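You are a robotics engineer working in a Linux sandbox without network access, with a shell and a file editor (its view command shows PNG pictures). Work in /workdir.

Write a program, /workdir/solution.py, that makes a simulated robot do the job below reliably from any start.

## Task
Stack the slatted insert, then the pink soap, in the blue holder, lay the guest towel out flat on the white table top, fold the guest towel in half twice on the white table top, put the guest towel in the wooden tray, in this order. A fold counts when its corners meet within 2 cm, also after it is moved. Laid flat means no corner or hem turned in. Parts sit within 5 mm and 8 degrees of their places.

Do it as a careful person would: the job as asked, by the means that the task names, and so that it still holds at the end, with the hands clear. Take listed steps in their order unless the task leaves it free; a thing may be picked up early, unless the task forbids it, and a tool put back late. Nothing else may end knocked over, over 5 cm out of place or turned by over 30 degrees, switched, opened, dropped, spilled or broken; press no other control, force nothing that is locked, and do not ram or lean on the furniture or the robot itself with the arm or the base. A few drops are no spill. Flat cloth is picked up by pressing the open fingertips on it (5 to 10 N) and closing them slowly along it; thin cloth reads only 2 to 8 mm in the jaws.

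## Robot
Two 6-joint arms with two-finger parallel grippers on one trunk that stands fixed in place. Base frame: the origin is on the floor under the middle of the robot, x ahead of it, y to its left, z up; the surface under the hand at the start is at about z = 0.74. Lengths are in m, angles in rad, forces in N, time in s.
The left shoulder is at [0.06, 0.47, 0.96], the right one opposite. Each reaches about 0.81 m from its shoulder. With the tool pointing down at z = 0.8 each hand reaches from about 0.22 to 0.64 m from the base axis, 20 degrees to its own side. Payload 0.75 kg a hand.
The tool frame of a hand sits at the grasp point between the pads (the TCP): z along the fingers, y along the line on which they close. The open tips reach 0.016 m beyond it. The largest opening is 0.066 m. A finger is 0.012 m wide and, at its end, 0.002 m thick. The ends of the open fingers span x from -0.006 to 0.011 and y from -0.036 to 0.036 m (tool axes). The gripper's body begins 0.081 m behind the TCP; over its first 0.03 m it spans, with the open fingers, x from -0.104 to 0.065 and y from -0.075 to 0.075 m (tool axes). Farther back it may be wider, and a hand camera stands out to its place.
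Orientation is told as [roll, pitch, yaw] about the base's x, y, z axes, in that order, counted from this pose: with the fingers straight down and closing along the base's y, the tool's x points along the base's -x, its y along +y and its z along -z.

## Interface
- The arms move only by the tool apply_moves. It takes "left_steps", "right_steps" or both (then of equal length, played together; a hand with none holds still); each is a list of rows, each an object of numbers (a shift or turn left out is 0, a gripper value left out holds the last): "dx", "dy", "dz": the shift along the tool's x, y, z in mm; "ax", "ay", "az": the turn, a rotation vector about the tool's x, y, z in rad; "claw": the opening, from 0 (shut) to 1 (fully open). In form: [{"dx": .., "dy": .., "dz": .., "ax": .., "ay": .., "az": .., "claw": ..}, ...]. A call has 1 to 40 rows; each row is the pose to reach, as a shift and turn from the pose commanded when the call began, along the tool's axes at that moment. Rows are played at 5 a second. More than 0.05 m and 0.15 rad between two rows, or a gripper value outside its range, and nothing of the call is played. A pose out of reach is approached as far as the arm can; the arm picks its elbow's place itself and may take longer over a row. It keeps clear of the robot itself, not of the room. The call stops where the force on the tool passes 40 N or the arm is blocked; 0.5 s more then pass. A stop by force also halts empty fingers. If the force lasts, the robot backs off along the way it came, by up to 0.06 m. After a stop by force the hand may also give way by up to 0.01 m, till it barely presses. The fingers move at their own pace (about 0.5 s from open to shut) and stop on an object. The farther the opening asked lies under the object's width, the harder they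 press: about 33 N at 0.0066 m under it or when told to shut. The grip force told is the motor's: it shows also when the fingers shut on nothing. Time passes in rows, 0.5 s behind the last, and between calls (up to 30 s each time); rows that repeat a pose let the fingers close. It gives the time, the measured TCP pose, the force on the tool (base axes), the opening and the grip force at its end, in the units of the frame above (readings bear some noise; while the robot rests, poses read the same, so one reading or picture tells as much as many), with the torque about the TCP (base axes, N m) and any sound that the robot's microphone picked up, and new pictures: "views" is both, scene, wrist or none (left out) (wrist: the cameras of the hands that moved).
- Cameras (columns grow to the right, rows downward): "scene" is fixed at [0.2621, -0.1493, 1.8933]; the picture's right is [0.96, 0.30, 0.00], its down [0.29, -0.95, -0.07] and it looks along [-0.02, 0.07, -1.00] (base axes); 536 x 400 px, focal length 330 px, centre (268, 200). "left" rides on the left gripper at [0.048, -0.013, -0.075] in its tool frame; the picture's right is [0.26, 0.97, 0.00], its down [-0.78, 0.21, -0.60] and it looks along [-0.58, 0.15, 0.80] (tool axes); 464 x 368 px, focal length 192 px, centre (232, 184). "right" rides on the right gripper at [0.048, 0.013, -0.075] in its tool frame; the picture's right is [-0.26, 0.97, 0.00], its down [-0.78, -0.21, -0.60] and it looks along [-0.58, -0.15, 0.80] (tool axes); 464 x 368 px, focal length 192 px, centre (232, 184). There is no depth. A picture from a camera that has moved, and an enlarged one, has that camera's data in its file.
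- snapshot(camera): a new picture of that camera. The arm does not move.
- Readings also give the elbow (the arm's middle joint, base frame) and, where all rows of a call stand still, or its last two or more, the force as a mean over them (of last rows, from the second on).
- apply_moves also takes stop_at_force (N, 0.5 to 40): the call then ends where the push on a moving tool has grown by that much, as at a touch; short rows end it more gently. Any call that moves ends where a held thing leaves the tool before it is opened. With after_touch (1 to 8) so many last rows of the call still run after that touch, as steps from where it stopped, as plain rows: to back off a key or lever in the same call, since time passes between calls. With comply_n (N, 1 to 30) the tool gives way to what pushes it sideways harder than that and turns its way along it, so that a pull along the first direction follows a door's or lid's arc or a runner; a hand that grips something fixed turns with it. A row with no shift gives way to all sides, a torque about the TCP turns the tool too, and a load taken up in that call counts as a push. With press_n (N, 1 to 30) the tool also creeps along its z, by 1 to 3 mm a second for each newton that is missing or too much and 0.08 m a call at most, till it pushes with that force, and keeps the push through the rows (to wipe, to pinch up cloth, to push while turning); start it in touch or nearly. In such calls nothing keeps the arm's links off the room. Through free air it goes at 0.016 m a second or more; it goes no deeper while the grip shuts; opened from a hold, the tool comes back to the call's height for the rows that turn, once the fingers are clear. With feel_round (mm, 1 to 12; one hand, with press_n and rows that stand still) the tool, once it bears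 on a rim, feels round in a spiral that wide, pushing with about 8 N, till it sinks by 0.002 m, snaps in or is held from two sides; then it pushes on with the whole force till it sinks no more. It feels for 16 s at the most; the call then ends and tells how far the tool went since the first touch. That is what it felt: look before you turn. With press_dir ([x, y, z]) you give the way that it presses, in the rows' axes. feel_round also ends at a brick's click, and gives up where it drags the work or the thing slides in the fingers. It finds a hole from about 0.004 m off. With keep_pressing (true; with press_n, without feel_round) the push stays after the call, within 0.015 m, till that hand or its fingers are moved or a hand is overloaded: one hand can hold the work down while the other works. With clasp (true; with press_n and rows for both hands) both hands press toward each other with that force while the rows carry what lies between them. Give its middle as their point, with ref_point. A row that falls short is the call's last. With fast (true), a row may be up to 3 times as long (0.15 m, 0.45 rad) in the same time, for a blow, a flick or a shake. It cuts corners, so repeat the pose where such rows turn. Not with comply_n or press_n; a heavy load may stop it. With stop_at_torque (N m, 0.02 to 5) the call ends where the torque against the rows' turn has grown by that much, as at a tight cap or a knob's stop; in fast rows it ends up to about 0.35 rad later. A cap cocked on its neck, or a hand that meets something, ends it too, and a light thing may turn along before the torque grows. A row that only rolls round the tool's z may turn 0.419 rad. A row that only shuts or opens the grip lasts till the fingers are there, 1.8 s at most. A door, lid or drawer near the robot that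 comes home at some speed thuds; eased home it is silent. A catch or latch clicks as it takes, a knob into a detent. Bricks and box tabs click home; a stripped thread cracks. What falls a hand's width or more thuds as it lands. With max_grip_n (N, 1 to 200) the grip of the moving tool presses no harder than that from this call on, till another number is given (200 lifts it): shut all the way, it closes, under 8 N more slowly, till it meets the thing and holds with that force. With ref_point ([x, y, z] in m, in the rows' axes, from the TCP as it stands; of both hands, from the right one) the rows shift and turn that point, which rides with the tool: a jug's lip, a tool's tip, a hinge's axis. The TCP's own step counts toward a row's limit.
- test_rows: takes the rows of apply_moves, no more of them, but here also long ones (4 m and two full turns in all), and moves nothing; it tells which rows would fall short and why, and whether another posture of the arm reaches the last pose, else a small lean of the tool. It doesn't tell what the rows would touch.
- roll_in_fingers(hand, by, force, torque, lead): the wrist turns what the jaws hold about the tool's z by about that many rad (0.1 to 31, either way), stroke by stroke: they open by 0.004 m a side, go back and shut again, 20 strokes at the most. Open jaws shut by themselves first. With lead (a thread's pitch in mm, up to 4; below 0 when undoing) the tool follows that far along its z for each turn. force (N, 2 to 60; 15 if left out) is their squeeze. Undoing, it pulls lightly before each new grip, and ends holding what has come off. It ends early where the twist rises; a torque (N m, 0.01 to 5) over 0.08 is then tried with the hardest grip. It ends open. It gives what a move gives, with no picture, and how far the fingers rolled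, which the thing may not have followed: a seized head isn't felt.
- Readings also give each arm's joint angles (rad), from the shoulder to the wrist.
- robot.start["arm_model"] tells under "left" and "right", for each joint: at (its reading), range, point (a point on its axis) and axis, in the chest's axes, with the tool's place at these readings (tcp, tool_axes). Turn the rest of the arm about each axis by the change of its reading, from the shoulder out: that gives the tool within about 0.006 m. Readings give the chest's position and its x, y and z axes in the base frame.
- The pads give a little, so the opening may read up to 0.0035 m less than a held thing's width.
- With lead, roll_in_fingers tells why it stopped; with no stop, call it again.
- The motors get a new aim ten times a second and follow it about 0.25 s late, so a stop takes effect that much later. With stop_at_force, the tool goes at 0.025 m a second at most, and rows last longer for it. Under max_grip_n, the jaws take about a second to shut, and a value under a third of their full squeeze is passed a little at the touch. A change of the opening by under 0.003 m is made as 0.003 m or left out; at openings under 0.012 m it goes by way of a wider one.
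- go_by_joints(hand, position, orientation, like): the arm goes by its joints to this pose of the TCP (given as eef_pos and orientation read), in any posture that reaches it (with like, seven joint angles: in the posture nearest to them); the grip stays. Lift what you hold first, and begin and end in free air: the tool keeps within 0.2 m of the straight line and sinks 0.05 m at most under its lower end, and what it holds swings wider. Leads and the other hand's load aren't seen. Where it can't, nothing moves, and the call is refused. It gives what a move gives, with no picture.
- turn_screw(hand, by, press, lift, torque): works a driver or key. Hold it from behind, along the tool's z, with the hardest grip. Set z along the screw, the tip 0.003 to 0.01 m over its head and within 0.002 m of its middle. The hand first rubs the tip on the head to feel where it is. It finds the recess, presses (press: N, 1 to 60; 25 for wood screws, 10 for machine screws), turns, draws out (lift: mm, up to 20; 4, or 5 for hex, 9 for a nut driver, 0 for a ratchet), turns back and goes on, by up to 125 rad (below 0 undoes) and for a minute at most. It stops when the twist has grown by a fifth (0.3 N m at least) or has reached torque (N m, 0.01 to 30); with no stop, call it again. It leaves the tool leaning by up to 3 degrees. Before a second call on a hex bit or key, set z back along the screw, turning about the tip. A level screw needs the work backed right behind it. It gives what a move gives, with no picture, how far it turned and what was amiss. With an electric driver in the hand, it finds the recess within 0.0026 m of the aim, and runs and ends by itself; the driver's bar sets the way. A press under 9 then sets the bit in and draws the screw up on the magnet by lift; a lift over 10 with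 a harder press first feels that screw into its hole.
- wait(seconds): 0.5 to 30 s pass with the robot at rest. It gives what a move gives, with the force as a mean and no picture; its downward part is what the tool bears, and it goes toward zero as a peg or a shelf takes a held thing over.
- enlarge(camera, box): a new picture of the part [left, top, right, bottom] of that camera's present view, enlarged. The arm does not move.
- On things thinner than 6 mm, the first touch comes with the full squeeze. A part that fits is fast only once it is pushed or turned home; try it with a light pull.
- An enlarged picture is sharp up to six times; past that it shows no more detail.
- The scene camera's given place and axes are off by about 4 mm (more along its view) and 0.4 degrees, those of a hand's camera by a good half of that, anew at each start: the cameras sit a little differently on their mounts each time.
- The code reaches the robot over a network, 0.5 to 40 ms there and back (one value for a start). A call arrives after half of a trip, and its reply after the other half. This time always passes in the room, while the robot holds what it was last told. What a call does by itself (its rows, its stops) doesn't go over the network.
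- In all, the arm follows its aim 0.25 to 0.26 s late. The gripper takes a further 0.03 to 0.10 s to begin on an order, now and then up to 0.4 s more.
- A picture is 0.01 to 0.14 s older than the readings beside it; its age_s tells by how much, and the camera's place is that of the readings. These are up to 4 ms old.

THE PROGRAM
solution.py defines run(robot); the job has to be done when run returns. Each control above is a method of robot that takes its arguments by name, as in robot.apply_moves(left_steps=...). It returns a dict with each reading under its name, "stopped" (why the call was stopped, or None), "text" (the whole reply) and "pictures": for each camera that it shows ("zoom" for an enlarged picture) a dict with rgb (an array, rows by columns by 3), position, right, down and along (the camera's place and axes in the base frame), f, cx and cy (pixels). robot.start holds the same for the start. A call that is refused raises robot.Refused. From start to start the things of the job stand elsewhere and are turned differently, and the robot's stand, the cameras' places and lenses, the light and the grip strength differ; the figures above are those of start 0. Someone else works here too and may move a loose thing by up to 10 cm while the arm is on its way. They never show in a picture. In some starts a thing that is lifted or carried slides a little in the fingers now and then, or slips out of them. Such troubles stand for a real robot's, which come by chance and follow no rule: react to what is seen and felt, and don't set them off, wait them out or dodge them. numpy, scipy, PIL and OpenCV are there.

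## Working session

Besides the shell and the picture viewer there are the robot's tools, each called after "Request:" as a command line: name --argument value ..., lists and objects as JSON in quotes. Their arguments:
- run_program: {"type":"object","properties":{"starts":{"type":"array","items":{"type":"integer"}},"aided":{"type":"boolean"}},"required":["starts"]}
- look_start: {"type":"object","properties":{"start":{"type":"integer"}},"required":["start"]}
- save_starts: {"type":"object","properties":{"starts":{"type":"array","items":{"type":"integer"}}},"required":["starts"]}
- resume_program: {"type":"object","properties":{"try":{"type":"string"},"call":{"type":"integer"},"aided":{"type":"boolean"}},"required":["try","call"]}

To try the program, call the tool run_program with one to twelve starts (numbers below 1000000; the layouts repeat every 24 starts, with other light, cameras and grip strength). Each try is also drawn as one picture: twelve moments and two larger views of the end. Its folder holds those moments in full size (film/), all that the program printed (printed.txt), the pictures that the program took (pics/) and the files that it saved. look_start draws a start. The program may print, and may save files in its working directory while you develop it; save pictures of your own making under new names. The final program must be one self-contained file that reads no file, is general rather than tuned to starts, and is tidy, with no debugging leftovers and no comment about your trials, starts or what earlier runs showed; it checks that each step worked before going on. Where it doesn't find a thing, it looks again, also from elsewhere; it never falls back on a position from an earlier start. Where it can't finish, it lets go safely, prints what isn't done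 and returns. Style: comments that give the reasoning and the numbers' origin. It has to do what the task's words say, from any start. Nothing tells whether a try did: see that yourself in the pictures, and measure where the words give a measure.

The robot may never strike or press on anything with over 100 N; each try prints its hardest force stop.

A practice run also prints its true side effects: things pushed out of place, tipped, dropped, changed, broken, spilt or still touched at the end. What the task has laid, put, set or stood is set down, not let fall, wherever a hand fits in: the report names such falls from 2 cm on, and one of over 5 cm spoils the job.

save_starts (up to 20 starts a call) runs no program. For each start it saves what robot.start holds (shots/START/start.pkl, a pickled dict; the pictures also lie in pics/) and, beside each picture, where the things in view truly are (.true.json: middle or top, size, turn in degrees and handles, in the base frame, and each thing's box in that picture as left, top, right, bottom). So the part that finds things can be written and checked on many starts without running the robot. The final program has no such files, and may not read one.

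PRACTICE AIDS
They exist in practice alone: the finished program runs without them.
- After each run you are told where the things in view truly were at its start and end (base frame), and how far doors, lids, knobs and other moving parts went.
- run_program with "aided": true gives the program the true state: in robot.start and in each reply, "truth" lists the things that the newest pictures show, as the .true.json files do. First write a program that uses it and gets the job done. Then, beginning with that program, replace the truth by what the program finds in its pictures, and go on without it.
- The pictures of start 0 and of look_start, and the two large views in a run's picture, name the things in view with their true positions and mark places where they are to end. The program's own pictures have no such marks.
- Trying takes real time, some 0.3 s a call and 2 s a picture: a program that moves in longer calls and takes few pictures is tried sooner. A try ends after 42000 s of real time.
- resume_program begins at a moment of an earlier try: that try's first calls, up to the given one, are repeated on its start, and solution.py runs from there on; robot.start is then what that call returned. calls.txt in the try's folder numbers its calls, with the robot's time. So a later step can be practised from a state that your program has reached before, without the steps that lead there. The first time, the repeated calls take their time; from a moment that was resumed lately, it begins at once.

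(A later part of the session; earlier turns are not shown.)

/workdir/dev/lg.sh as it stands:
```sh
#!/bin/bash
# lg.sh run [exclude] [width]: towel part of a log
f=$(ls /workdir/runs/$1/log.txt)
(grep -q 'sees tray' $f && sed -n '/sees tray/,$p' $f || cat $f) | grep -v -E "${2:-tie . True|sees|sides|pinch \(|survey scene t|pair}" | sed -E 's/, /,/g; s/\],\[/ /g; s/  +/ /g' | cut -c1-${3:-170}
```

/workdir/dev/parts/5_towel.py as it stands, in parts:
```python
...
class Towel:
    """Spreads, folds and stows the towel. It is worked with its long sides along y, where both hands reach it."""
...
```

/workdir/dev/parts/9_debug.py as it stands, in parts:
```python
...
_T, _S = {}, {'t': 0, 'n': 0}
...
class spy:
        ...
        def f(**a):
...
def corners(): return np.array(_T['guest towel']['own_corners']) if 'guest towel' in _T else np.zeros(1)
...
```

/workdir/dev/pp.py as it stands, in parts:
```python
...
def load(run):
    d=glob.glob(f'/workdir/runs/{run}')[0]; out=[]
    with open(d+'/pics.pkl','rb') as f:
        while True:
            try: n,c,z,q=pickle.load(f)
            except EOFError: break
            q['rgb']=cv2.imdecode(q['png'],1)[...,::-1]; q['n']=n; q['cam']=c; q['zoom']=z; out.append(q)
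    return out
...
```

```bash
cd /workdir; cat dev/parts/6_main* dev/parts/9_debug*; cat dev/x22.py; cat dev/build.py
```

```text
# ------------------------------------------------------------------ the job

def persist(arms, step, tries):
    """Repeats a step till it sees its work done."""
    for _ in range(tries):
        try:
            if step():
                return True
        except (Setback, arms.robot.Refused) as setback:
            print('Setback:', setback)
            log('SETBACK', setback)  #D
            arms.let_go()
    return False


def work(arms):
    """Does the stages in their order, and gives the names of those that are not done."""
    eyes = Eyes(arms)
    towel = Towel(arms, eyes)
    stack = Stack(arms, eyes, towel)
    _S.update(arms=arms, objs=[eyes, towel, stack])  #D
    stages = [('the insert in the holder', lambda: stack.seat('insert'), 20),
              ('the soap on the insert', lambda: stack.seat('soap'), 20),
              ('sighting the tray', towel.sight_tray, 4),
              ('the towel laid out, folded twice and in the tray', towel.step, 28)]
    undone = [name for name, *_ in dropwhile(lambda stage: persist(arms, *stage[1:]), stages)]
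    report()  #D
    at_home = persist(arms, stack.bring_home, 4)
    report()  #D
    if not undone and not persist(arms, lambda: stack.seat('soap', 0.0045), 4):
        undone.append('the soap still in its place')
    return undone if at_home else undone + ['the holder back where it stood']


def run(robot):
    robot = spy(robot)  #D
    arms = Arms(robot)
    try:
        undone = work(arms)
    except (Setback, robot.Refused) as setback:
        undone = [f'the job ({setback})']
    arms.let_go()
    print('Not done: ' + '; '.join(undone) if undone else 'Done.')
import pickle as _pk
np.set_printoptions(precision=3, suppress=True, linewidth=200)
_T, _S = {}, {'t': 0, 'n': 0}
_N = {'holder': 'soap holder', 'insert': 'slatted insert', 'soap': 'guest soap', 'tray': 'wooden tray'}
def mm(v): return (np.asarray(v) * 1000).round().astype(int).tolist()
def log(*a):
    with open('log.txt', 'a') as f: print('%d/%.0f' % (_S['n'], _S['t']), *[round(float(x), 3) if isinstance(x, float) else x for x in a], file=f)
class spy:
    def __init__(s, r): s.r = r; s.start = r.start; s.Refused = r.Refused
    def __getattr__(s, k):
        def f(**a):
            z = getattr(s.r, k)(**a); _S['n'] += 1; _S['t'] = z.get('time_s', _S['t']); _T.update({t['name']: t for t in z.get('truth') or []})
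            for c, p in (z.get('pictures') or {}).items():
                q = {k: v for k, v in p.items() if k != 'rgb'}; q['png'] = cv2.imencode('.jpg', np.asarray(p['rgb'])[..., ::-1], [1, 95])[1]; q['truth'] = z.get('truth')
                with open('pics.pkl', 'ab') as o: _pk.dump((_S['n'], a.get('camera', c), c == 'zoom', q), o)
            a_ = _S.get('arms')
            if a_ and k == 'snapshot':
                with open('state.pkl', 'ab') as o: _pk.dump((_S['n'], {k: v for k, v in vars(a_).items() if k not in ('robot', 'reply')}, [{k: v for k, v in vars(x).items() if k not in ('robot', 'arms', 'eyes', 'towel', 'whole', 'grid')} for x in _S.get('objs', [])]), o)
            return z
        return f
def true(n):
    t = _T.get(_N[n]); return None if t is None else np.r_[t['centre'][:2], np.radians(t['yaw']) + (np.pi / 2 if n == 'tray' else 0)]
def check(camera, best):
    log('survey', camera, *['%s %s %.2f%s' % (n[0], mm(s), sc, '' if true(n) is None else ' e%s' % mm(np.r_[s[:2] - true(n)[:2], wrap(s[2] - true(n)[2], np.pi)])) for n, (s, sc) in best.items()])
def report():
    if true('holder') is not None:
        print('t%.0f' % _S['t'], *['%s %s z%.3f' % (n, mm(mismatch(true(n), true('holder'))), _T[_N[n]]['centre'][2]) for n in ('insert', 'soap') if true(n) is not None])
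def check_cloth(c):
    t = _T.get('guest towel')
    if c: log('cloth', area(c.outline) / TOWEL_LENGTH / TOWEL_WIDTH, mm(bounding_box(c.outline)[0]), mm(bounding_box(c.outline)[1:]), *([] if t is None else ['TRUE', t.get('lies_open'), mm(t['own_corners'])]))
def revive(robot, run=None, call=None):
    robot = spy(robot); arms = Arms(robot); p = Arms.park; Arms.park = lambda *a, **k: None
    eyes = Eyes(arms); Arms.park = p; towel = Towel.__new__(Towel); towel.arms, towel.eyes = arms, eyes; stack = Stack(arms, eyes, towel)
    if run:
        with open(f'/workdir/runs/{run}/state.pkl', 'rb') as f:
            while True:
                n, a, objs = _pk.load(f)
                if n in (call - 1, call): break
        vars(arms).update(a)
        for x, o in zip((eyes, towel, stack), objs): vars(x).update(o)
        _S['n'] += call
    _S.update(arms=arms, objs=[eyes, towel, stack]); return arms, eyes, towel, stack
def corners(): return np.array(_T['guest towel']['own_corners']) if 'guest towel' in _T else np.zeros(1)
def variant(V):
    import os
    f = '/workdir/dev/counter'; n = int(open(f).read()) if os.path.exists(f) else 0
    open(f, 'w').write(str(n + 1)); return V[n % len(V)]
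def rel(tag=''):
    c = corners()
    if c.ndim < 2 or tag == 0 or (tag == 1 and np.ptp(c[:, 0]) > .2): return
    if tag == 1:
        c = np.c_[c, _S.get('z', c[:, 2])][np.argsort(c[:, 1])]; r, l = (p[np.argsort(p[:, 3])][:, :3] for p in (c[:2], c[2:])); log('  FOLD1 right', mm(r[1] - r[0]), 'left', mm(l[1] - l[0])); return
    c = c[np.argsort(c[:, 2])]
    log('  REL', tag, mm(c[0]), mm(c[1:] - c[0]), 'max', mm(max(dist(a, b) for a, b in combinations(c, 2))))
def peek(eyes, h, tag):
    eyes.view(h); eyes.view('scene', eyes.arms.aim[h], .2); log('  peek', tag, mm(eyes.arms.where(h)), mm(eyes.arms.where(h) - eyes.arms.aim[h]), mm(corners()))
def which(robot, points):
    h = next((t for t in robot.start.get('truth') or [] if t['name'] == 'white table top'), None); t = robot.start['time_s']
    def when(p): return next(float(re.findall(r'[\d.]+', l)[1]) for l in open(f'/workdir/runs/{p[0]}/calls.txt') if re.findall(r'\d+', l)[:1] == [str(p[1])])
    import re
    return min(points, key=lambda p: abs(when(p) - t))
def widths(c):
    s, l, w = bounding_box(c.outline); d = (c.outline - s[:2]) @ np.array([along(s[2] % np.pi), across(s[2] % np.pi)]).T
    log('  widths', mm([np.ptp(d[abs(d[:, 0] - k * (l / 2 - .022)) < .006, 1]) for k in (-1, -.8, -.4, 0, .4, .8, 1)]), mm(l))
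PTS = [('268_start52', 392), ('268_start50', 258), ('268_start58', 524), ('268_start58', 351), ('252_start66', 345), ('245_start51', 428), ('236_start1', 223)]
def run(robot):
    arms, eyes, towel, stack = revive(robot, *which(robot, PTS)); towel.attempts = towel.misses = 0
    if not hasattr(towel, 'lane'): towel.lane, towel.facing = 0, -1.57
    v = variant(VS); log('VAR', v); END_HOLDS.update({h: Hold(*p) for h, p in v.items() if h in HANDS}); globals().update(v)
    f = towel.far_end
    def g(z): r = f(z); _S['c0'] = corners(); return r
    towel.far_end = g
    for k in range(2):
        if towel.folds == 1: persist(arms, towel.step, 1)
    c = eyes.find_cloth(.755); rel(2); far = _S['c0'][:, 0] > .4; c = corners(); log('land', mm((c[~far] - c[far].mean(0))), 'slid', mm((c - _S['c0'])[far].mean(0)[0]))
VS = [{}]
import sys,glob,re
final=len(sys.argv)>1 and sys.argv[1]=='final'
src='\n\n'.join(open(f).read() for f in sorted(glob.glob('/workdir/dev/parts/[1-8]_*.py')))
if final: src=''.join(l for l in src.splitlines(True) if not l.rstrip().endswith('#D'))
else:
    src+='\n\n'+open('/workdir/dev/parts/9_debug.py').read()
    for f in sys.argv[1:]: src+='\n\n'+open(f).read()
open('/workdir/solution.py','w').write(src); compile(src,'s','exec'); print(len(src.splitlines()),'lines')
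```

```bash
cd /workdir; sed -n 238,275p dev/parts/5_towel.py
```

```text
    def take_long_side(self):
        """Goes from a hold on the diagonal to one on a long side. The lays start with a nearly level stretch
        that brushes the hanging corners back; laying the other way brings the other flap to the top."""
        inward = [(0.45, 1.08), (0.56, 1.06), (0.56, 0.97), (0.51, 0.915), (0.39, 0.895), (0.265, 0.775)]
        outward = [(0.33, 1.08), (0.26, 1.06), (0.26, 0.97), (0.30, 0.915), (0.39, 0.90), (0.52, 0.775)]
        for path in (inward, outward) * 2:
            self.abreast([(x + self.near - 0.255, z) for x, z in path], np.pi / 2, half=0.222)
            cloth = self.eyes.cloth(TABLE_Z + LAYER)
            check_cloth(cloth)  #D
            hand, tip = self.top_peak(cloth, HANDS) if cloth else (None, None)
            if tip and self.pinching_pose(hand, tip) is not None:
                self.release([hand])
                return self.join_in(hand, lambda laid: self.top_peak(laid, [hand])[1])
        return False

    def lay_out(self, inward):
        """Hangs the towel from the long side that the hands hold, and draws it onto the table behind them."""
        path = [(0.18, 0.95), (0.29, 1.04), (0.29, 1.04), (0.29, 0.99), (0.16, 0.94), (0.02, 0.77), (0.01, 0.752)]
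        if inward:
            self.abreast([(self.near + x, z) for x, z in path], np.pi / 4)
        else:
            self.abreast([(self.near + 0.28 - x, z) for x, z in path], 3 * np.pi / 4)

    def side_to_lay_from(self, cloth):
        """For a towel that is nearly open: pinching poses for a long side with two clean corners, and whether it is the near
        one. What was just held is the likelier to be curled, so the other is preferred, unless its hem is tucked under."""
        choices, middle = [], cloth.outline.mean(0)
        full_width = bounding_box(cloth.outline)[2] > TOWEL_WIDTH - 0.008
        for a, b in combinations(sorted(tips(cloth), key=lambda tip: -tip.xy[1]), 2):
            centre = (a.xy + b.xy) / 2
            if abs(dist(a.xy, b.xy) - TOWEL_LENGTH + 0.008) < 0.018 and dist(centre, middle) > 0.08 and a.xy[1] - b.xy[1] > 0.25:
                poses = {LEFT: self.pinching_pose(LEFT, a), RIGHT: self.pinching_pose(RIGHT, b)}
                log('  pair', mm(a.xy), mm(b.xy), mm(dist(a.xy, b.xy)), a.angle, b.angle, [p is not None for p in poses.values()])  #D
                if all(p is not None for p in poses.values()):
                    fresh = self.last_held is None or dist(centre, self.last_held) > 0.1
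                    choices.append((fresh == full_width, poses, centre[0] < middle[0]))
        return max(choices, key=lambda choice: choice[0], default=(0, None, None))[1:]
```

```bash
cd /workdir; sed -i "1s/.*/PTS = [('268_start52', 392), ('268_start50', 259), ('268_start58', 525), ('268_start58', 352), ('252_start66', 345), ('245_start51', 428), ('236_start1', 223)]/" dev/x22.py; python3 dev/build.py dev/x22.py; cat dev/lo.sh; cat dev/sm.py
```

```text
1541 lines
#!/bin/bash
cd /workdir; for d in $(ls runs | tail -$1); do echo -n "${d/_start/s} "; dev/lg.sh $d "survey|sees|peek|cloth|sides|tie|bear|pinch \(|extent|creep| low | end |lower|${2:-zzz}" 110 | cut -d' ' -f2- | sed -E 's/^!! (.)[a-z]+ None .*(robot.s body|posture|reach).*/!\1 \2/' | uniq | tr '\n' ';' | sed -E "s/REL 2 \[[-0-9,]+\]/Q/g; s/FOLD1 right/F/g; s/ left//g; s/['{}]//g; s/: /=/g"; echo; done
"sm.py run-prefix... : one short block per try"
import sys,glob,re
for a in sys.argv[1:]:
  for d in sorted(glob.glob(f'/workdir/runs/{a}*'),key=lambda d:(d.split('_start')[0],int(d.split('start')[1]))):
    L=open(d+'/log.txt').read().splitlines(); o=[]
    for l in L:
        n=l.split('/')[0]; t=re.sub(r', ',',',l.split(' ',1)[1].strip())
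        if t.startswith('FOLD1'): o.append(n+':F1'+''.join('(%s,%s)'%m for m in re.findall(r'\[(-?\d+),(-?\d+),',t)))
        elif t.startswith('REL'): o.append(n+':Q'+t.split()[-1])
        elif t.startswith('SETBACK'): o.append(n+':!'+t[8:].replace('the ','').replace('move stopped: stopped in ','')[:44])
        elif t.startswith('!!') and 'None' in t[:16]: o.append(n+':reach')
        elif t.startswith('reanchor'): o.append(n+':anch')
        elif t.startswith(('carry','slide')): o.append(t[0]+t.split()[1][0])
        elif t.startswith('span'): o.append('D')
        elif t.startswith('sides'): o.append('.')
        elif t.startswith('nip'): o.append('n'+t.split()[1])
        elif t.startswith('push'): o.append('push')
        elif t.startswith('NOTE'): o.append(t[5:])
    P=[p for p in open(d+'/printed.txt').read().splitlines() if not p.startswith('Setback')]
    print('*',d.split('/')[-1].replace('_start','s'),L[-1].split()[0],' '.join(o).replace('. ','.'),'|',' '.join(P[-2:]).replace(', ',','))
```

Request:
resume_program --try "268_start52" --call 392 --aided true

```text
start 52: the program crashed; ended at 539 s after 6 calls; force stops 0; side effects: none; picture: runs/269_start52/film.png
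truly, at the start (base frame, m): soap holder middle [0.519, 0.141, 0.748], turned -73.0 degrees; slatted insert middle [0.708, 0.279, 0.748], turned 140.0 degrees; guest soap middle [0.55, 0.005, 0.753], turned -128.0 degrees; guest towel middle [0.363, 0.311, 0.759], its own corners [[0.376, 0.399, 0.743], [0.316, 0.287, 0.743], [0.306, 0.182, 0.758], [0.45, 0.414, 0.743]], 29% lying open; white table top top [0.57, -0.07, 0.74], turned -90.0 degrees; towel tray top [0.48, -0.438, 0.746], turned -86.0 degrees
truly, at the end (base frame, m): soap holder middle [0.577, 0.325, 0.748], turned -64.0 degrees; slatted insert middle [0.574, 0.325, 0.754], turned 116.0 degrees; guest soap middle [0.577, 0.324, 0.776], turned -63.0 degrees; guest towel middle [0.494, -0.001, 0.746], its own corners [[0.288, 0.052, 0.745], [0.685, 0.074, 0.744], [0.687, 0.075, 0.752], [0.301, 0.06, 0.754]], 51% lying open; white table top top [0.57, -0.07, 0.74], turned -90.0 degrees; towel tray top [0.48, -0.438, 0.746], turned -86.0 degrees
Traceback (most recent call last):
  File "solution.py", line 1539, in run
    if towel.folds == 1: persist(arms, towel.step, 1)
                         ~~~~~~~^^^^^^^^^^^^^^^^^^^^^
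  File "solution.py", line 1425, in persist
    if step():
       ~~~~^^
  File "solution.py", line 1376, in step
    cloth = self.eyes.find_cloth(TABLE_Z + LAYER * (1 + self.folds))
  File "solution.py", line 636, in find_cloth
    cloth = self.cloth(z, camera)
  File "solution.py", line 621, in cloth
    view = self.view(camera)
  File "solution.py", line 565, in view
    picture = self.robot.snapshot(camera=camera)['pictures'][camera]
              ~~~~~~~~~~~~~~~~~~~^^^^^^^^^^^^^^^
  File "solution.py", line 1481, in f
    with open('state.pkl', 'ab') as o: _pk.dump((_S['n'], {k: v for k, v in vars(a_).items() if k not in ('robot', 'reply')}, [{k: v for k, v in vars(x).items() if k not in ('robot', 'arms', 'eyes', 'towel', 'whole', 'grid')} for x in _S.get('objs', [])]), o)
                                       ~~~~~~~~^^^^^^^^^^^^^^^^^^^^^^^^^^^^^^^^^^^^^^^^^^^^^^^^^^^^^^^^^^^^^^^^^^^^^^^^^^^^^^^^^^^^^^^^^^^^^^^^^^^^^^^^^^^^^^^^^^^^^^^^^^^^^^^^^^^^^^^^^^^^^^^^^^^^^^^^^^^^^^^^^^^^^^^^^^^^^^^^^^^^^^^^^^^^^^^^^^^^^^^^^^^^^^^^^^^^
AttributeError: Can't get local object 'run.<locals>.g'
```

Request:
resume_program --try "268_start50" --call 259 --aided true

```text
start 50: the program crashed; ended at 370 s after 6 calls; force stops 0; side effects: none; picture: runs/270_start50/film.png
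truly, at the start (base frame, m): soap holder middle [0.513, -0.071, 0.748], turned -22.0 degrees; slatted insert middle [0.435, 0.377, 0.748], turned 62.0 degrees; guest soap middle [0.695, 0.188, 0.753], turned 84.0 degrees; guest towel middle [0.274, 0.198, 0.761], its own corners [[0.251, 0.295, 0.743], [0.238, 0.162, 0.743], [0.233, 0.136, 0.788], [0.341, 0.312, 0.743]], 26% lying open; white table top top [0.52, -0.12, 0.74], turned -90.0 degrees; towel tray top [0.482, -0.442, 0.746], turned -84.0 degrees; wooden tray middle [0.482, -0.442, 0.751], turned -84.0 degrees
truly, at the end (base frame, m): soap holder middle [0.58, 0.327, 0.748], turned -43.0 degrees; slatted insert middle [0.581, 0.328, 0.754], turned 136.0 degrees; guest soap middle [0.581, 0.328, 0.776], turned 137.0 degrees; guest towel middle [0.491, 0.005, 0.746], its own corners [[0.297, 0.079, 0.743], [0.691, 0.054, 0.743], [0.689, 0.069, 0.75], [0.302, 0.079, 0.752]], 50% lying open; white table top top [0.52, -0.12, 0.74], turned -90.0 degrees; towel tray top [0.482, -0.442, 0.746], turned -84.0 degrees
Traceback (most recent call last):
  File "solution.py", line 1539, in run
    if towel.folds == 1: persist(arms, towel.step, 1)
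                         ~~~~~~~^^^^^^^^^^^^^^^^^^^^^
  File "solution.py", line 1425, in persist
    if step():
       ~~~~^^
  File "solution.py", line 1376, in step
    cloth = self.eyes.find_cloth(TABLE_Z + LAYER * (1 + self.folds))
  File "solution.py", line 636, in find_cloth
    cloth = self.cloth(z, camera)
  File "solution.py", line 621, in cloth
    view = self.view(camera)
  File "solution.py", line 565, in view
    picture = self.robot.snapshot(camera=camera)['pictures'][camera]
              ~~~~~~~~~~~~~~~~~~~^^^^^^^^^^^^^^^
  File "solution.py", line 1481, in f
    with open('state.pkl', 'ab') as o: _pk.dump((_S['n'], {k: v for k, v in vars(a_).items() if k not in ('robot', 'reply')}, [{k: v for k, v in vars(x).items() if k not in ('robot', 'arms', 'eyes', 'towel', 'whole', 'grid')} for x in _S.get('objs', [])]), o)
                                       ~~~~~~~~^^^^^^^^^^^^^^^^^^^^^^^^^^^^^^^^^^^^^^^^^^^^^^^^^^^^^^^^^^^^^^^^^^^^^^^^^^^^^^^^^^^^^^^^^^^^^^^^^^^^^^^^^^^^^^^^^^^^^^^^^^^^^^^^^^^^^^^^^^^^^^^^^^^^^^^^^^^^^^^^^^^^^^^^^^^^^^^^^^^^^^^^^^^^^^^^^^^^^^^^^^^^^^^^^^^^
AttributeError: Can't get local object 'run.<locals>.g'
```

Request:
resume_program --try "268_start58" --call 525 --aided true

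```text
start 58: the program crashed; ended at 810 s after 6 calls; force stops 0; side effects: none; picture: runs/271_start58/film.png
truly, at the start (base frame, m): soap holder middle [0.489, 0.285, 0.748], turned -95.0 degrees; slatted insert middle [0.632, 0.187, 0.748], turned -7.0 degrees; guest soap middle [0.435, -0.005, 0.753], turned 109.0 degrees; guest towel middle [0.307, 0.351, 0.761], its own corners [[0.324, 0.444, 0.743], [0.26, 0.33, 0.743], [0.316, 0.203, 0.743], [0.397, 0.438, 0.743]], 28% lying open; white table top top [0.52, -0.02, 0.74], turned -90.0 degrees; towel tray top [0.397, -0.25, 0.746], turned -64.0 degrees; wooden tray middle [0.397, -0.25, 0.751], turned -64.0 degrees
truly, at the end (base frame, m): soap holder middle [0.546, 0.562, 0.748], turned -109.0 degrees; slatted insert middle [0.547, 0.561, 0.754], turned 73.0 degrees; guest soap middle [0.548, 0.561, 0.776], turned 72.0 degrees; guest towel middle [0.486, 0.017, 0.746], its own corners [[0.294, 0.082, 0.748], [0.674, 0.086, 0.745], [0.681, 0.079, 0.743], [0.288, 0.074, 0.743]], 51% lying open; white table top top [0.52, -0.02, 0.74], turned -90.0 degrees; towel tray top [0.397, -0.25, 0.746], turned -64.0 degrees; wooden tray middle [0.397, -0.25, 0.751], turned -64.0 degrees
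Traceback (most recent call last):
  File "solution.py", line 1539, in run
    if towel.folds == 1: persist(arms, towel.step, 1)
                         ~~~~~~~^^^^^^^^^^^^^^^^^^^^^
  File "solution.py", line 1425, in persist
    if step():
       ~~~~^^
  File "solution.py", line 1376, in step
    cloth = self.eyes.find_cloth(TABLE_Z + LAYER * (1 + self.folds))
  File "solution.py", line 636, in find_cloth
    cloth = self.cloth(z, camera)
  File "solution.py", line 621, in cloth
    view = self.view(camera)
  File "solution.py", line 565, in view
    picture = self.robot.snapshot(camera=camera)['pictures'][camera]
              ~~~~~~~~~~~~~~~~~~~^^^^^^^^^^^^^^^
  File "solution.py", line 1481, in f
    with open('state.pkl', 'ab') as o: _pk.dump((_S['n'], {k: v for k, v in vars(a_).items() if k not in ('robot', 'reply')}, [{k: v for k, v in vars(x).items() if k not in ('robot', 'arms', 'eyes', 'towel', 'whole', 'grid')} for x in _S.get('objs', [])]), o)
                                       ~~~~~~~~^^^^^^^^^^^^^^^^^^^^^^^^^^^^^^^^^^^^^^^^^^^^^^^^^^^^^^^^^^^^^^^^^^^^^^^^^^^^^^^^^^^^^^^^^^^^^^^^^^^^^^^^^^^^^^^^^^^^^^^^^^^^^^^^^^^^^^^^^^^^^^^^^^^^^^^^^^^^^^^^^^^^^^^^^^^^^^^^^^^^^^^^^^^^^^^^^^^^^^^^^^^^^^^^^^^^
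AttributeError: Can't get local object 'run.<locals>.g'
```

```bash
cd /workdir; dev/lo.sh 3; python3 dev/sm.py 268; cat dev/lv.py
```

```text
269s52 VAR ;
270s50 VAR ;
271s58 VAR ;
* 268s50 967/1490 sh ch ci ss cs .D .D ..243:F1(14,4)(3,-6) .g56/48z797 .283:Q84 REDO D .D .D .D .D ..447:F1(10,4)(10,-9) .g64/84z793 .488:Q63 M? REDO .D .D .D .D .D .D ...716:F1(12,5)(-1,-8) .g52/92z778 .756:Q79 REDO D .D .D .push 905:!cannot find holder 936:!cannot find holder 967:!cannot find holder | t1495 insert [0,0] z0.754 soap [1,0] z0.776 Not done: the towel laid out,folded twice and in the tray; the holder back where it stood
* 268s52 975/1428 ch si ci 65:!holder is not where it was ci ch 116:!jaws did not close on holder ch 136:!jaws did not close on holder ch 154:!jaws did not close on holder ci ci ss cs .D .D ..377:F1(0,-2)(9,-13) .g73/88z791 .417:Q32 M? REDO .D .D .D ..552:F1(-3,-4)(3,-13) .g73/88z791 .590:Q27 M4=27 REDO .D .D ..700:F1(1,-6)(-4,-5) .g73/70z783 .738:Q29 M? REDO .D .D .D .D .D ..909:F1(2,1)(1,-9) .g80/84z800 .947:Q33 M? REDO push | t1428 insert [2,0] z0.754 soap [1,17] z0.776 Not done: the towel laid out,folded twice and in the tray
* 268s56 432/627 ci ch ci ss cs .D 164:!row 14 (left hand): arm was blocked (upper a 166:!row 4 (left hand): arm was blocked (upper ar 168:!row 4 (left hand): arm was blocked (upper ar 170:!row 4 (left hand): arm was blocked; commande .D ...278:F1(14,8)(-2,-4) .g55/100z780 .318:Q22 M? REDO .D 355:!row 14 (left hand): arm was blocked; command 357:!row 4 (left hand): arm was blocked (upper ar 359:!row 4 (left hand): arm was blocked (upper ar 361:!row 4 (left hand): arm was blocked; commande 363:!row 3 (left hand): arm was blocked (upper ar 365:!row 4 (left hand): arm was blocked (upper ar 367:!row 4 (left hand): arm was blocked; commande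 .D 390:!row 15 (left hand): arm was blocked (upper a 392:!row 4 (left hand): arm was blocked (upper ar 394:!row 4 (left hand): arm was blocked (upper ar 396:!row 4 (left hand): arm was blocked (upper ar 398:!row 4 (left hand): arm was blocked (upper ar 400:!row 4 (left hand): arm was blocked (upper ar 403:anch .D 423:!row 14 (left hand): arm was blocked; command 425:!row 4 (left hand): arm was blocked (upper ar 427:!row 4 (left hand): arm was blocked (upper ar 429:!row 4 (left hand): arm was blocked (upper ar 431:!row 4 (left hand): arm was blocked (upper ar | t627 insert [2,0] z0.754 soap [0,17] z0.776 Not done: the towel laid out,folded twice and in the tray; the holder back where it stood
* 268s58 985/1605 ch si ci ci ci 116:!row 1 (left hand): held thing left tool; com ci 129:!jaws did not close on insert ci ss cs cs .D 289:anch ...337:F1(8,5)(0,1) .g48/54z747 368:reach .375:Q166 REDO 388:!row 3 (left hand): held thing left tool; com .D .D ...510:F1(6,9)(8,-7) .g61/61z777 .548:Q44 REDO D .613:!row 1 (right hand): held thing left tool; co ..646:F1(1,3)(8,-14) .g54/102z789 .685:Q17 .702:Q17 715:reach M4=16 738:!row 2 (right hand): held thing left tool; co .747:Q35 REDO 751:reach 752:reach 756:reach 756:!row 1 steps farther than a row can; nothing  .773:reach 773:!row 1 steps farther than a row can; nothing  .791:reach 791:!row 1 steps farther than a row can; nothing  795:anch ..D .D .D ..push | t1605 insert [1,17] z0.754 soap [3,17] z0.776 Not done: the towel laid out,folded twice and in the tray
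* 268s63 944/1584 ch ci ss cs .D .D .D .D .D .D .D .D .475:!row 3 (right hand): held thing left tool; co .496:!row 20 (right hand): held thing left tool; c 502:anch .515:!row 32 (left hand): held thing left tool; co .D .D ...642:F1(10,4)(16,-12) 652:reach 655:anch 656:anch .g53/89z783 .682:Q19 .698:Q20 M? REDO .725:!pinch did not take cloth .D .D .D .D ...901:F1(1,1)(8,-12) 911:reach 914:anch 915:anch .928:reach 931:anch 932:anch push | t1584 insert [1,17] z0.754 soap [1,17] z0.776 Not done: the towel laid out,folded twice and in the tray
* 268s70 519/702 sh ch si ci cs cs cs cs cs cs cs .D .D ...400:F1(6,-1)(16,-18) .g70/85z782 .439:Q11 M4=11 n10.4 n9.6 .489:Q11 M4=11 push | t702 insert [3,0] z0.754 soap [2,0] z0.776 Done.
"lv.py n cols scale idx,idx : chosen wrist/zoom pictures of the last n runs"
import sys,os; sys.path.insert(0,'/workdir/dev'); from pp import *
ims=[]
for r in sorted(os.listdir('/workdir/runs'))[-int(sys.argv[1]):]:
    P=[q for q in load(r) if q['cam']!='scene' or q['zoom']]
    ims+=[cv2.resize(bgr(P[max(-len(P),min(int(i),len(P)-1))],r[:3]+' '),(400,350)) for i in sys.argv[4].split(',')]
tile(ims,int(sys.argv[2]),float(sys.argv[3]))
```

```bash
cd /workdir; python3 - <<'E'
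s=open('dev/x22.py').read()
s=s.replace("""    f = towel.far_end
    def g(z): r = f(z); _S['c0'] = corners(); return r
    towel.far_end = g
""","""    f = Towel.far_end
    def g(self, z): r = f(self, z); _S['c0'] = corners(); return r
    Towel.far_end = g
""")
open('dev/x22.py','w').write(s)
E
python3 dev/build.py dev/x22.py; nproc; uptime
```

```text
1541 lines
2
 23:07:54 up 1 day,  1:53,  0 users,  load average: 0.07, 0.02, 0.00
```

Request:
resume_program --try "268_start52" --call 392 --aided true

```text
start 52: the program ran to its end; ended at 569 s after 30 calls; force stops 0; side effects: none; picture: runs/272_start52/film.png
truly, at the start (base frame, m): soap holder middle [0.519, 0.141, 0.748], turned -73.0 degrees; slatted insert middle [0.708, 0.279, 0.748], turned 140.0 degrees; guest soap middle [0.55, 0.005, 0.753], turned -128.0 degrees; guest towel middle [0.363, 0.311, 0.759], its own corners [[0.376, 0.399, 0.743], [0.316, 0.287, 0.743], [0.306, 0.182, 0.758], [0.45, 0.414, 0.743]], 29% lying open; white table top top [0.57, -0.07, 0.74], turned -90.0 degrees; towel tray top [0.48, -0.438, 0.746], turned -86.0 degrees
truly, at the end (base frame, m): soap holder middle [0.577, 0.325, 0.748], turned -64.0 degrees; slatted insert middle [0.574, 0.325, 0.754], turned 116.0 degrees; guest soap middle [0.577, 0.324, 0.776], turned -63.0 degrees; guest towel middle [0.444, -0.003, 0.752], its own corners [[0.547, 0.06, 0.76], [0.526, 0.06, 0.743], [0.529, 0.061, 0.751], [0.555, 0.057, 0.744]], 27% lying open; white table top top [0.57, -0.07, 0.74], turned -90.0 degrees; towel tray top [0.48, -0.438, 0.746], turned -86.0 degrees
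```

```bash
cd /workdir; dev/lo.sh 1
```

```text
272s52 VAR ;size 1 [406,141] [140,138] 0.941;gaps [77,88];NOTE g77/88z785;Q [[29,-3,1 3,1,8 21,0,17]] max 29;land [[19,-1,13 27,-3,-3]] slid 6;
```

```bash
cd /workdir; cat runs/272_start52/log.txt | cut -c1-200; ls runs/272_start52/film; cat dev/pp.py
```

```text
394/536 VAR {}
399/539 cloth 0.494 [485, 2, 46] [406, 141] TRUE 0.51 [[288, 52, 745], [685, 74, 744], [687, 75, 752], [301, 60, 754]]
399/539   sides [134, 397, 136, 402] [3, 2, 1, 2]
399/539   size 1 [406, 141] [140, 138] 0.941
401/542   tie l True [3, -2, 1, 5, 1, -2] rest [0, 2] 44
402/542   tie r True [-3, 0, 1, 15, 5, 13] rest [1, 3] 54
406/547   bear 2.0 [752, 753] [9.1, 9.5]
408/549   pinch ('l', [302, 37, 743, -644, 320, -240], [-2, 2, 9], 8.0) ('r', [309, -41, 743, 1652, 85, 681], [1, 0, 10], 8.5)
410/554   gaps [77, 88]
411/554 NOTE g77/88z785
414/556 cloth 0.325 [369, -7, 69] [304, 149] TRUE 0.34 [[225, 49, 909], [521, 60, 744], [523, 61, 751], [233, 46, 919]]
414/556   end [515, 67] 0.003 [77, 88]
422/569 cloth 0.264 [441, -2, -19] [211, 141] TRUE 0.27 [[547, 60, 760], [526, 60, 743], [529, 61, 751], [555, 57, 744]]
422/569   REL 2 [526, 60, 743] [[29, -3, 1], [3, 1, 8], [21, 0, 17]] max 29
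422/569 land [[19, -1, 13], [27, -3, -3]] slid 6
00_535s.png
01_535s.png
02_536s.png
03_536s.png
04_539s.png
05_539s.png
06_556s.png
07_556s.png
08_569s.png
09_569s.png
10_569s.png
11_569s.png
import pickle,sys,glob,cv2,numpy as np
def load(run):
    d=glob.glob(f'/workdir/runs/{run}')[0]; out=[]
    with open(d+'/pics.pkl','rb') as f:
        while True:
            try: n,c,z,q=pickle.load(f)
            except EOFError: break
            q['rgb']=cv2.imdecode(q['png'],1)[...,::-1]; q['n']=n; q['cam']=c; q['zoom']=z; out.append(q)
    return out
def tile(ims,cols,scale,out='/workdir/m1.png'):
    ims=[cv2.resize(i,None,fx=scale,fy=scale,interpolation=cv2.INTER_AREA) for i in ims]; h=max(i.shape[0] for i in ims); w=max(i.shape[1] for i in ims)
    M=np.zeros((h*((len(ims)+cols-1)//cols),w*cols,3),np.uint8)
    for k,i in enumerate(ims): M[k//cols*h:k//cols*h+i.shape[0],k%cols*w:k%cols*w+i.shape[1]]=i
    cv2.imwrite(out,M)
def bgr(q,tag=''):
    im=np.ascontiguousarray(q['rgb'][...,::-1]); cv2.putText(im,tag+str(q['n']),(4,24),0,.8,(0,255,255),2); return im
if __name__=='__main__':  # pp.py cols scale run:n,n,n run:n-n ...
    ims=[]
    for a in sys.argv[3:]:
        r,ns=a.split(':'); P=load(r.replace('s','_start'))
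        for n in ns.split(','):
            k=n.rstrip('zw'); lo,hi=(k.split('-')*2)[:2]
            ims+=[bgr(q,r.split('s')[1]+':') for q in P if int(lo)<=q['n']<=int(hi) and (n[-1]!='z' or q['zoom']) and (n[-1]!='w' or q['cam']!='scene')]
    tile(ims,int(sys.argv[1]),float(sys.argv[2]))
```

View /workdir/runs/272_start52/film.png

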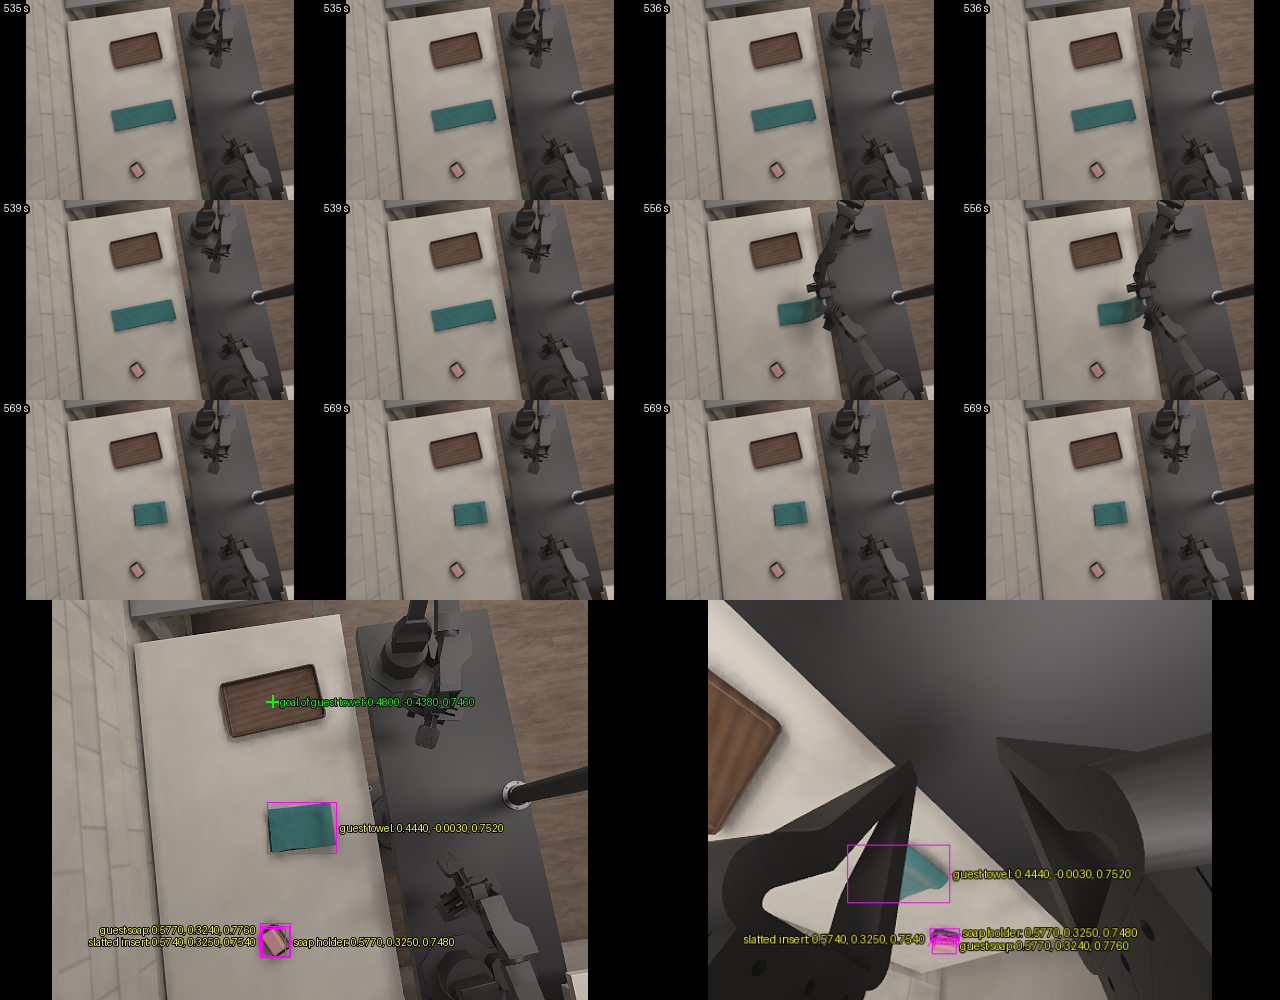

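```bash
cd /workdir; cat dev/t32.py; python3 dev/t32.py 2>&1 | tail -50; python3 - <<'E'
import sys; sys.path.insert(0,'dev'); from pp import *
P=load('272_start52'); print([t for t in P[-1]['truth'] if t['name']=='guest towel'])
E
```

```text
import sys,re; sys.path.insert(0,'/workdir'); sys.path.insert(0,'/workdir/dev')
from solution import *
from pp import load
for s in (50,52,56,58,63,70):
    r=f'268_start{s}'; P=load(r); white=View(next(q for q in P if q['cam']=='scene')).white
    for l in open(f'/workdir/runs/{r}/log.txt'):
        if '  end [' not in l: continue
        n=int(l.split('/')[0]); v=[float(x) for x in re.findall(r'-?[\d.]+',l.split('end')[1])]; corner=np.array(v[:2])/1000; way=v[2]
        q=next(q for q in P if q['n']>n and q['zoom'] and q['cam']=='scene'); V=View(q,white)
        o=max((V.ground(c,.752) for c in V.contours('towel')),key=area)
        c=np.array(next(t for t in q['truth'] if t['name']=='guest towel')['own_corners'])
        c0=np.array(next(t for t in next(q for q in P if q['n']==n)['truth'] if t['name']=='guest towel')['own_corners']); far=c0[:,0]>.4
        u,w=(o-corner)@along(way),(o-corner)@across(way)
        print(s,n,'fold',mm([u[abs(w+k)<.008].min() for k in (.03,.11)]),'tip',mm([u[abs(w+k)<.008].max() for k in (.03,.11)]),'land',mm(np.sort((c[~far]-c[far].mean(0))[:,:2]@along(way))),'slid',mm((c-c0)[far].mean(0)[0]))
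50 275 fold [-143, -149] tip [85, 80] land [-80, -66] slid -36
50 480 fold [-146, -148] tip [67, 64] land [-56, -46] slid -46
50 748 fold [-149, -146] tip [76, 71] land [-75, -55] slid -40
52 409 fold [-184, -183] tip [29, 23] land [21, 29] slid 1
52 582 fold [-176, -184] tip [34, 17] land [12, 22] slid 12
52 730 fold [-181, -184] tip [33, 21] land [15, 26] slid 8
52 939 fold [-200, -196] tip [10, 2] land [-24, 7] slid 2
56 310 fold [-185, -186] tip [15, 8] land [3, 13] slid 1
58 367 fold [-228, -200] tip [31, 1] land [-134, 32] slid 1
58 540 fold [-181, -181] tip [42, 31] land [21, 40] slid 4
58 677 fold [-183, -187] tip [16, 12] land [11, 16] slid 5
63 674 fold [-185, -187] tip [19, 12] land [-2, 16] slid -2
70 431 fold [-191, -192] tip [5, 4] land [-7, -4] slid 4
[{'name': 'guest towel', 'centre': [0.444, -0.003, 0.752], 'corners': [[0.555, 0.057, 0.744], [0.347, 0.066, 0.754], [0.345, -0.073, 0.752], [0.545, -0.077, 0.759]], 'top_z': 0.774, 'own_corners': [[0.547, 0.06, 0.76], [0.526, 0.06, 0.743], [0.529, 0.061, 0.751], [0.555, 0.057, 0.744]], 'lies_open': 0.27}]
```

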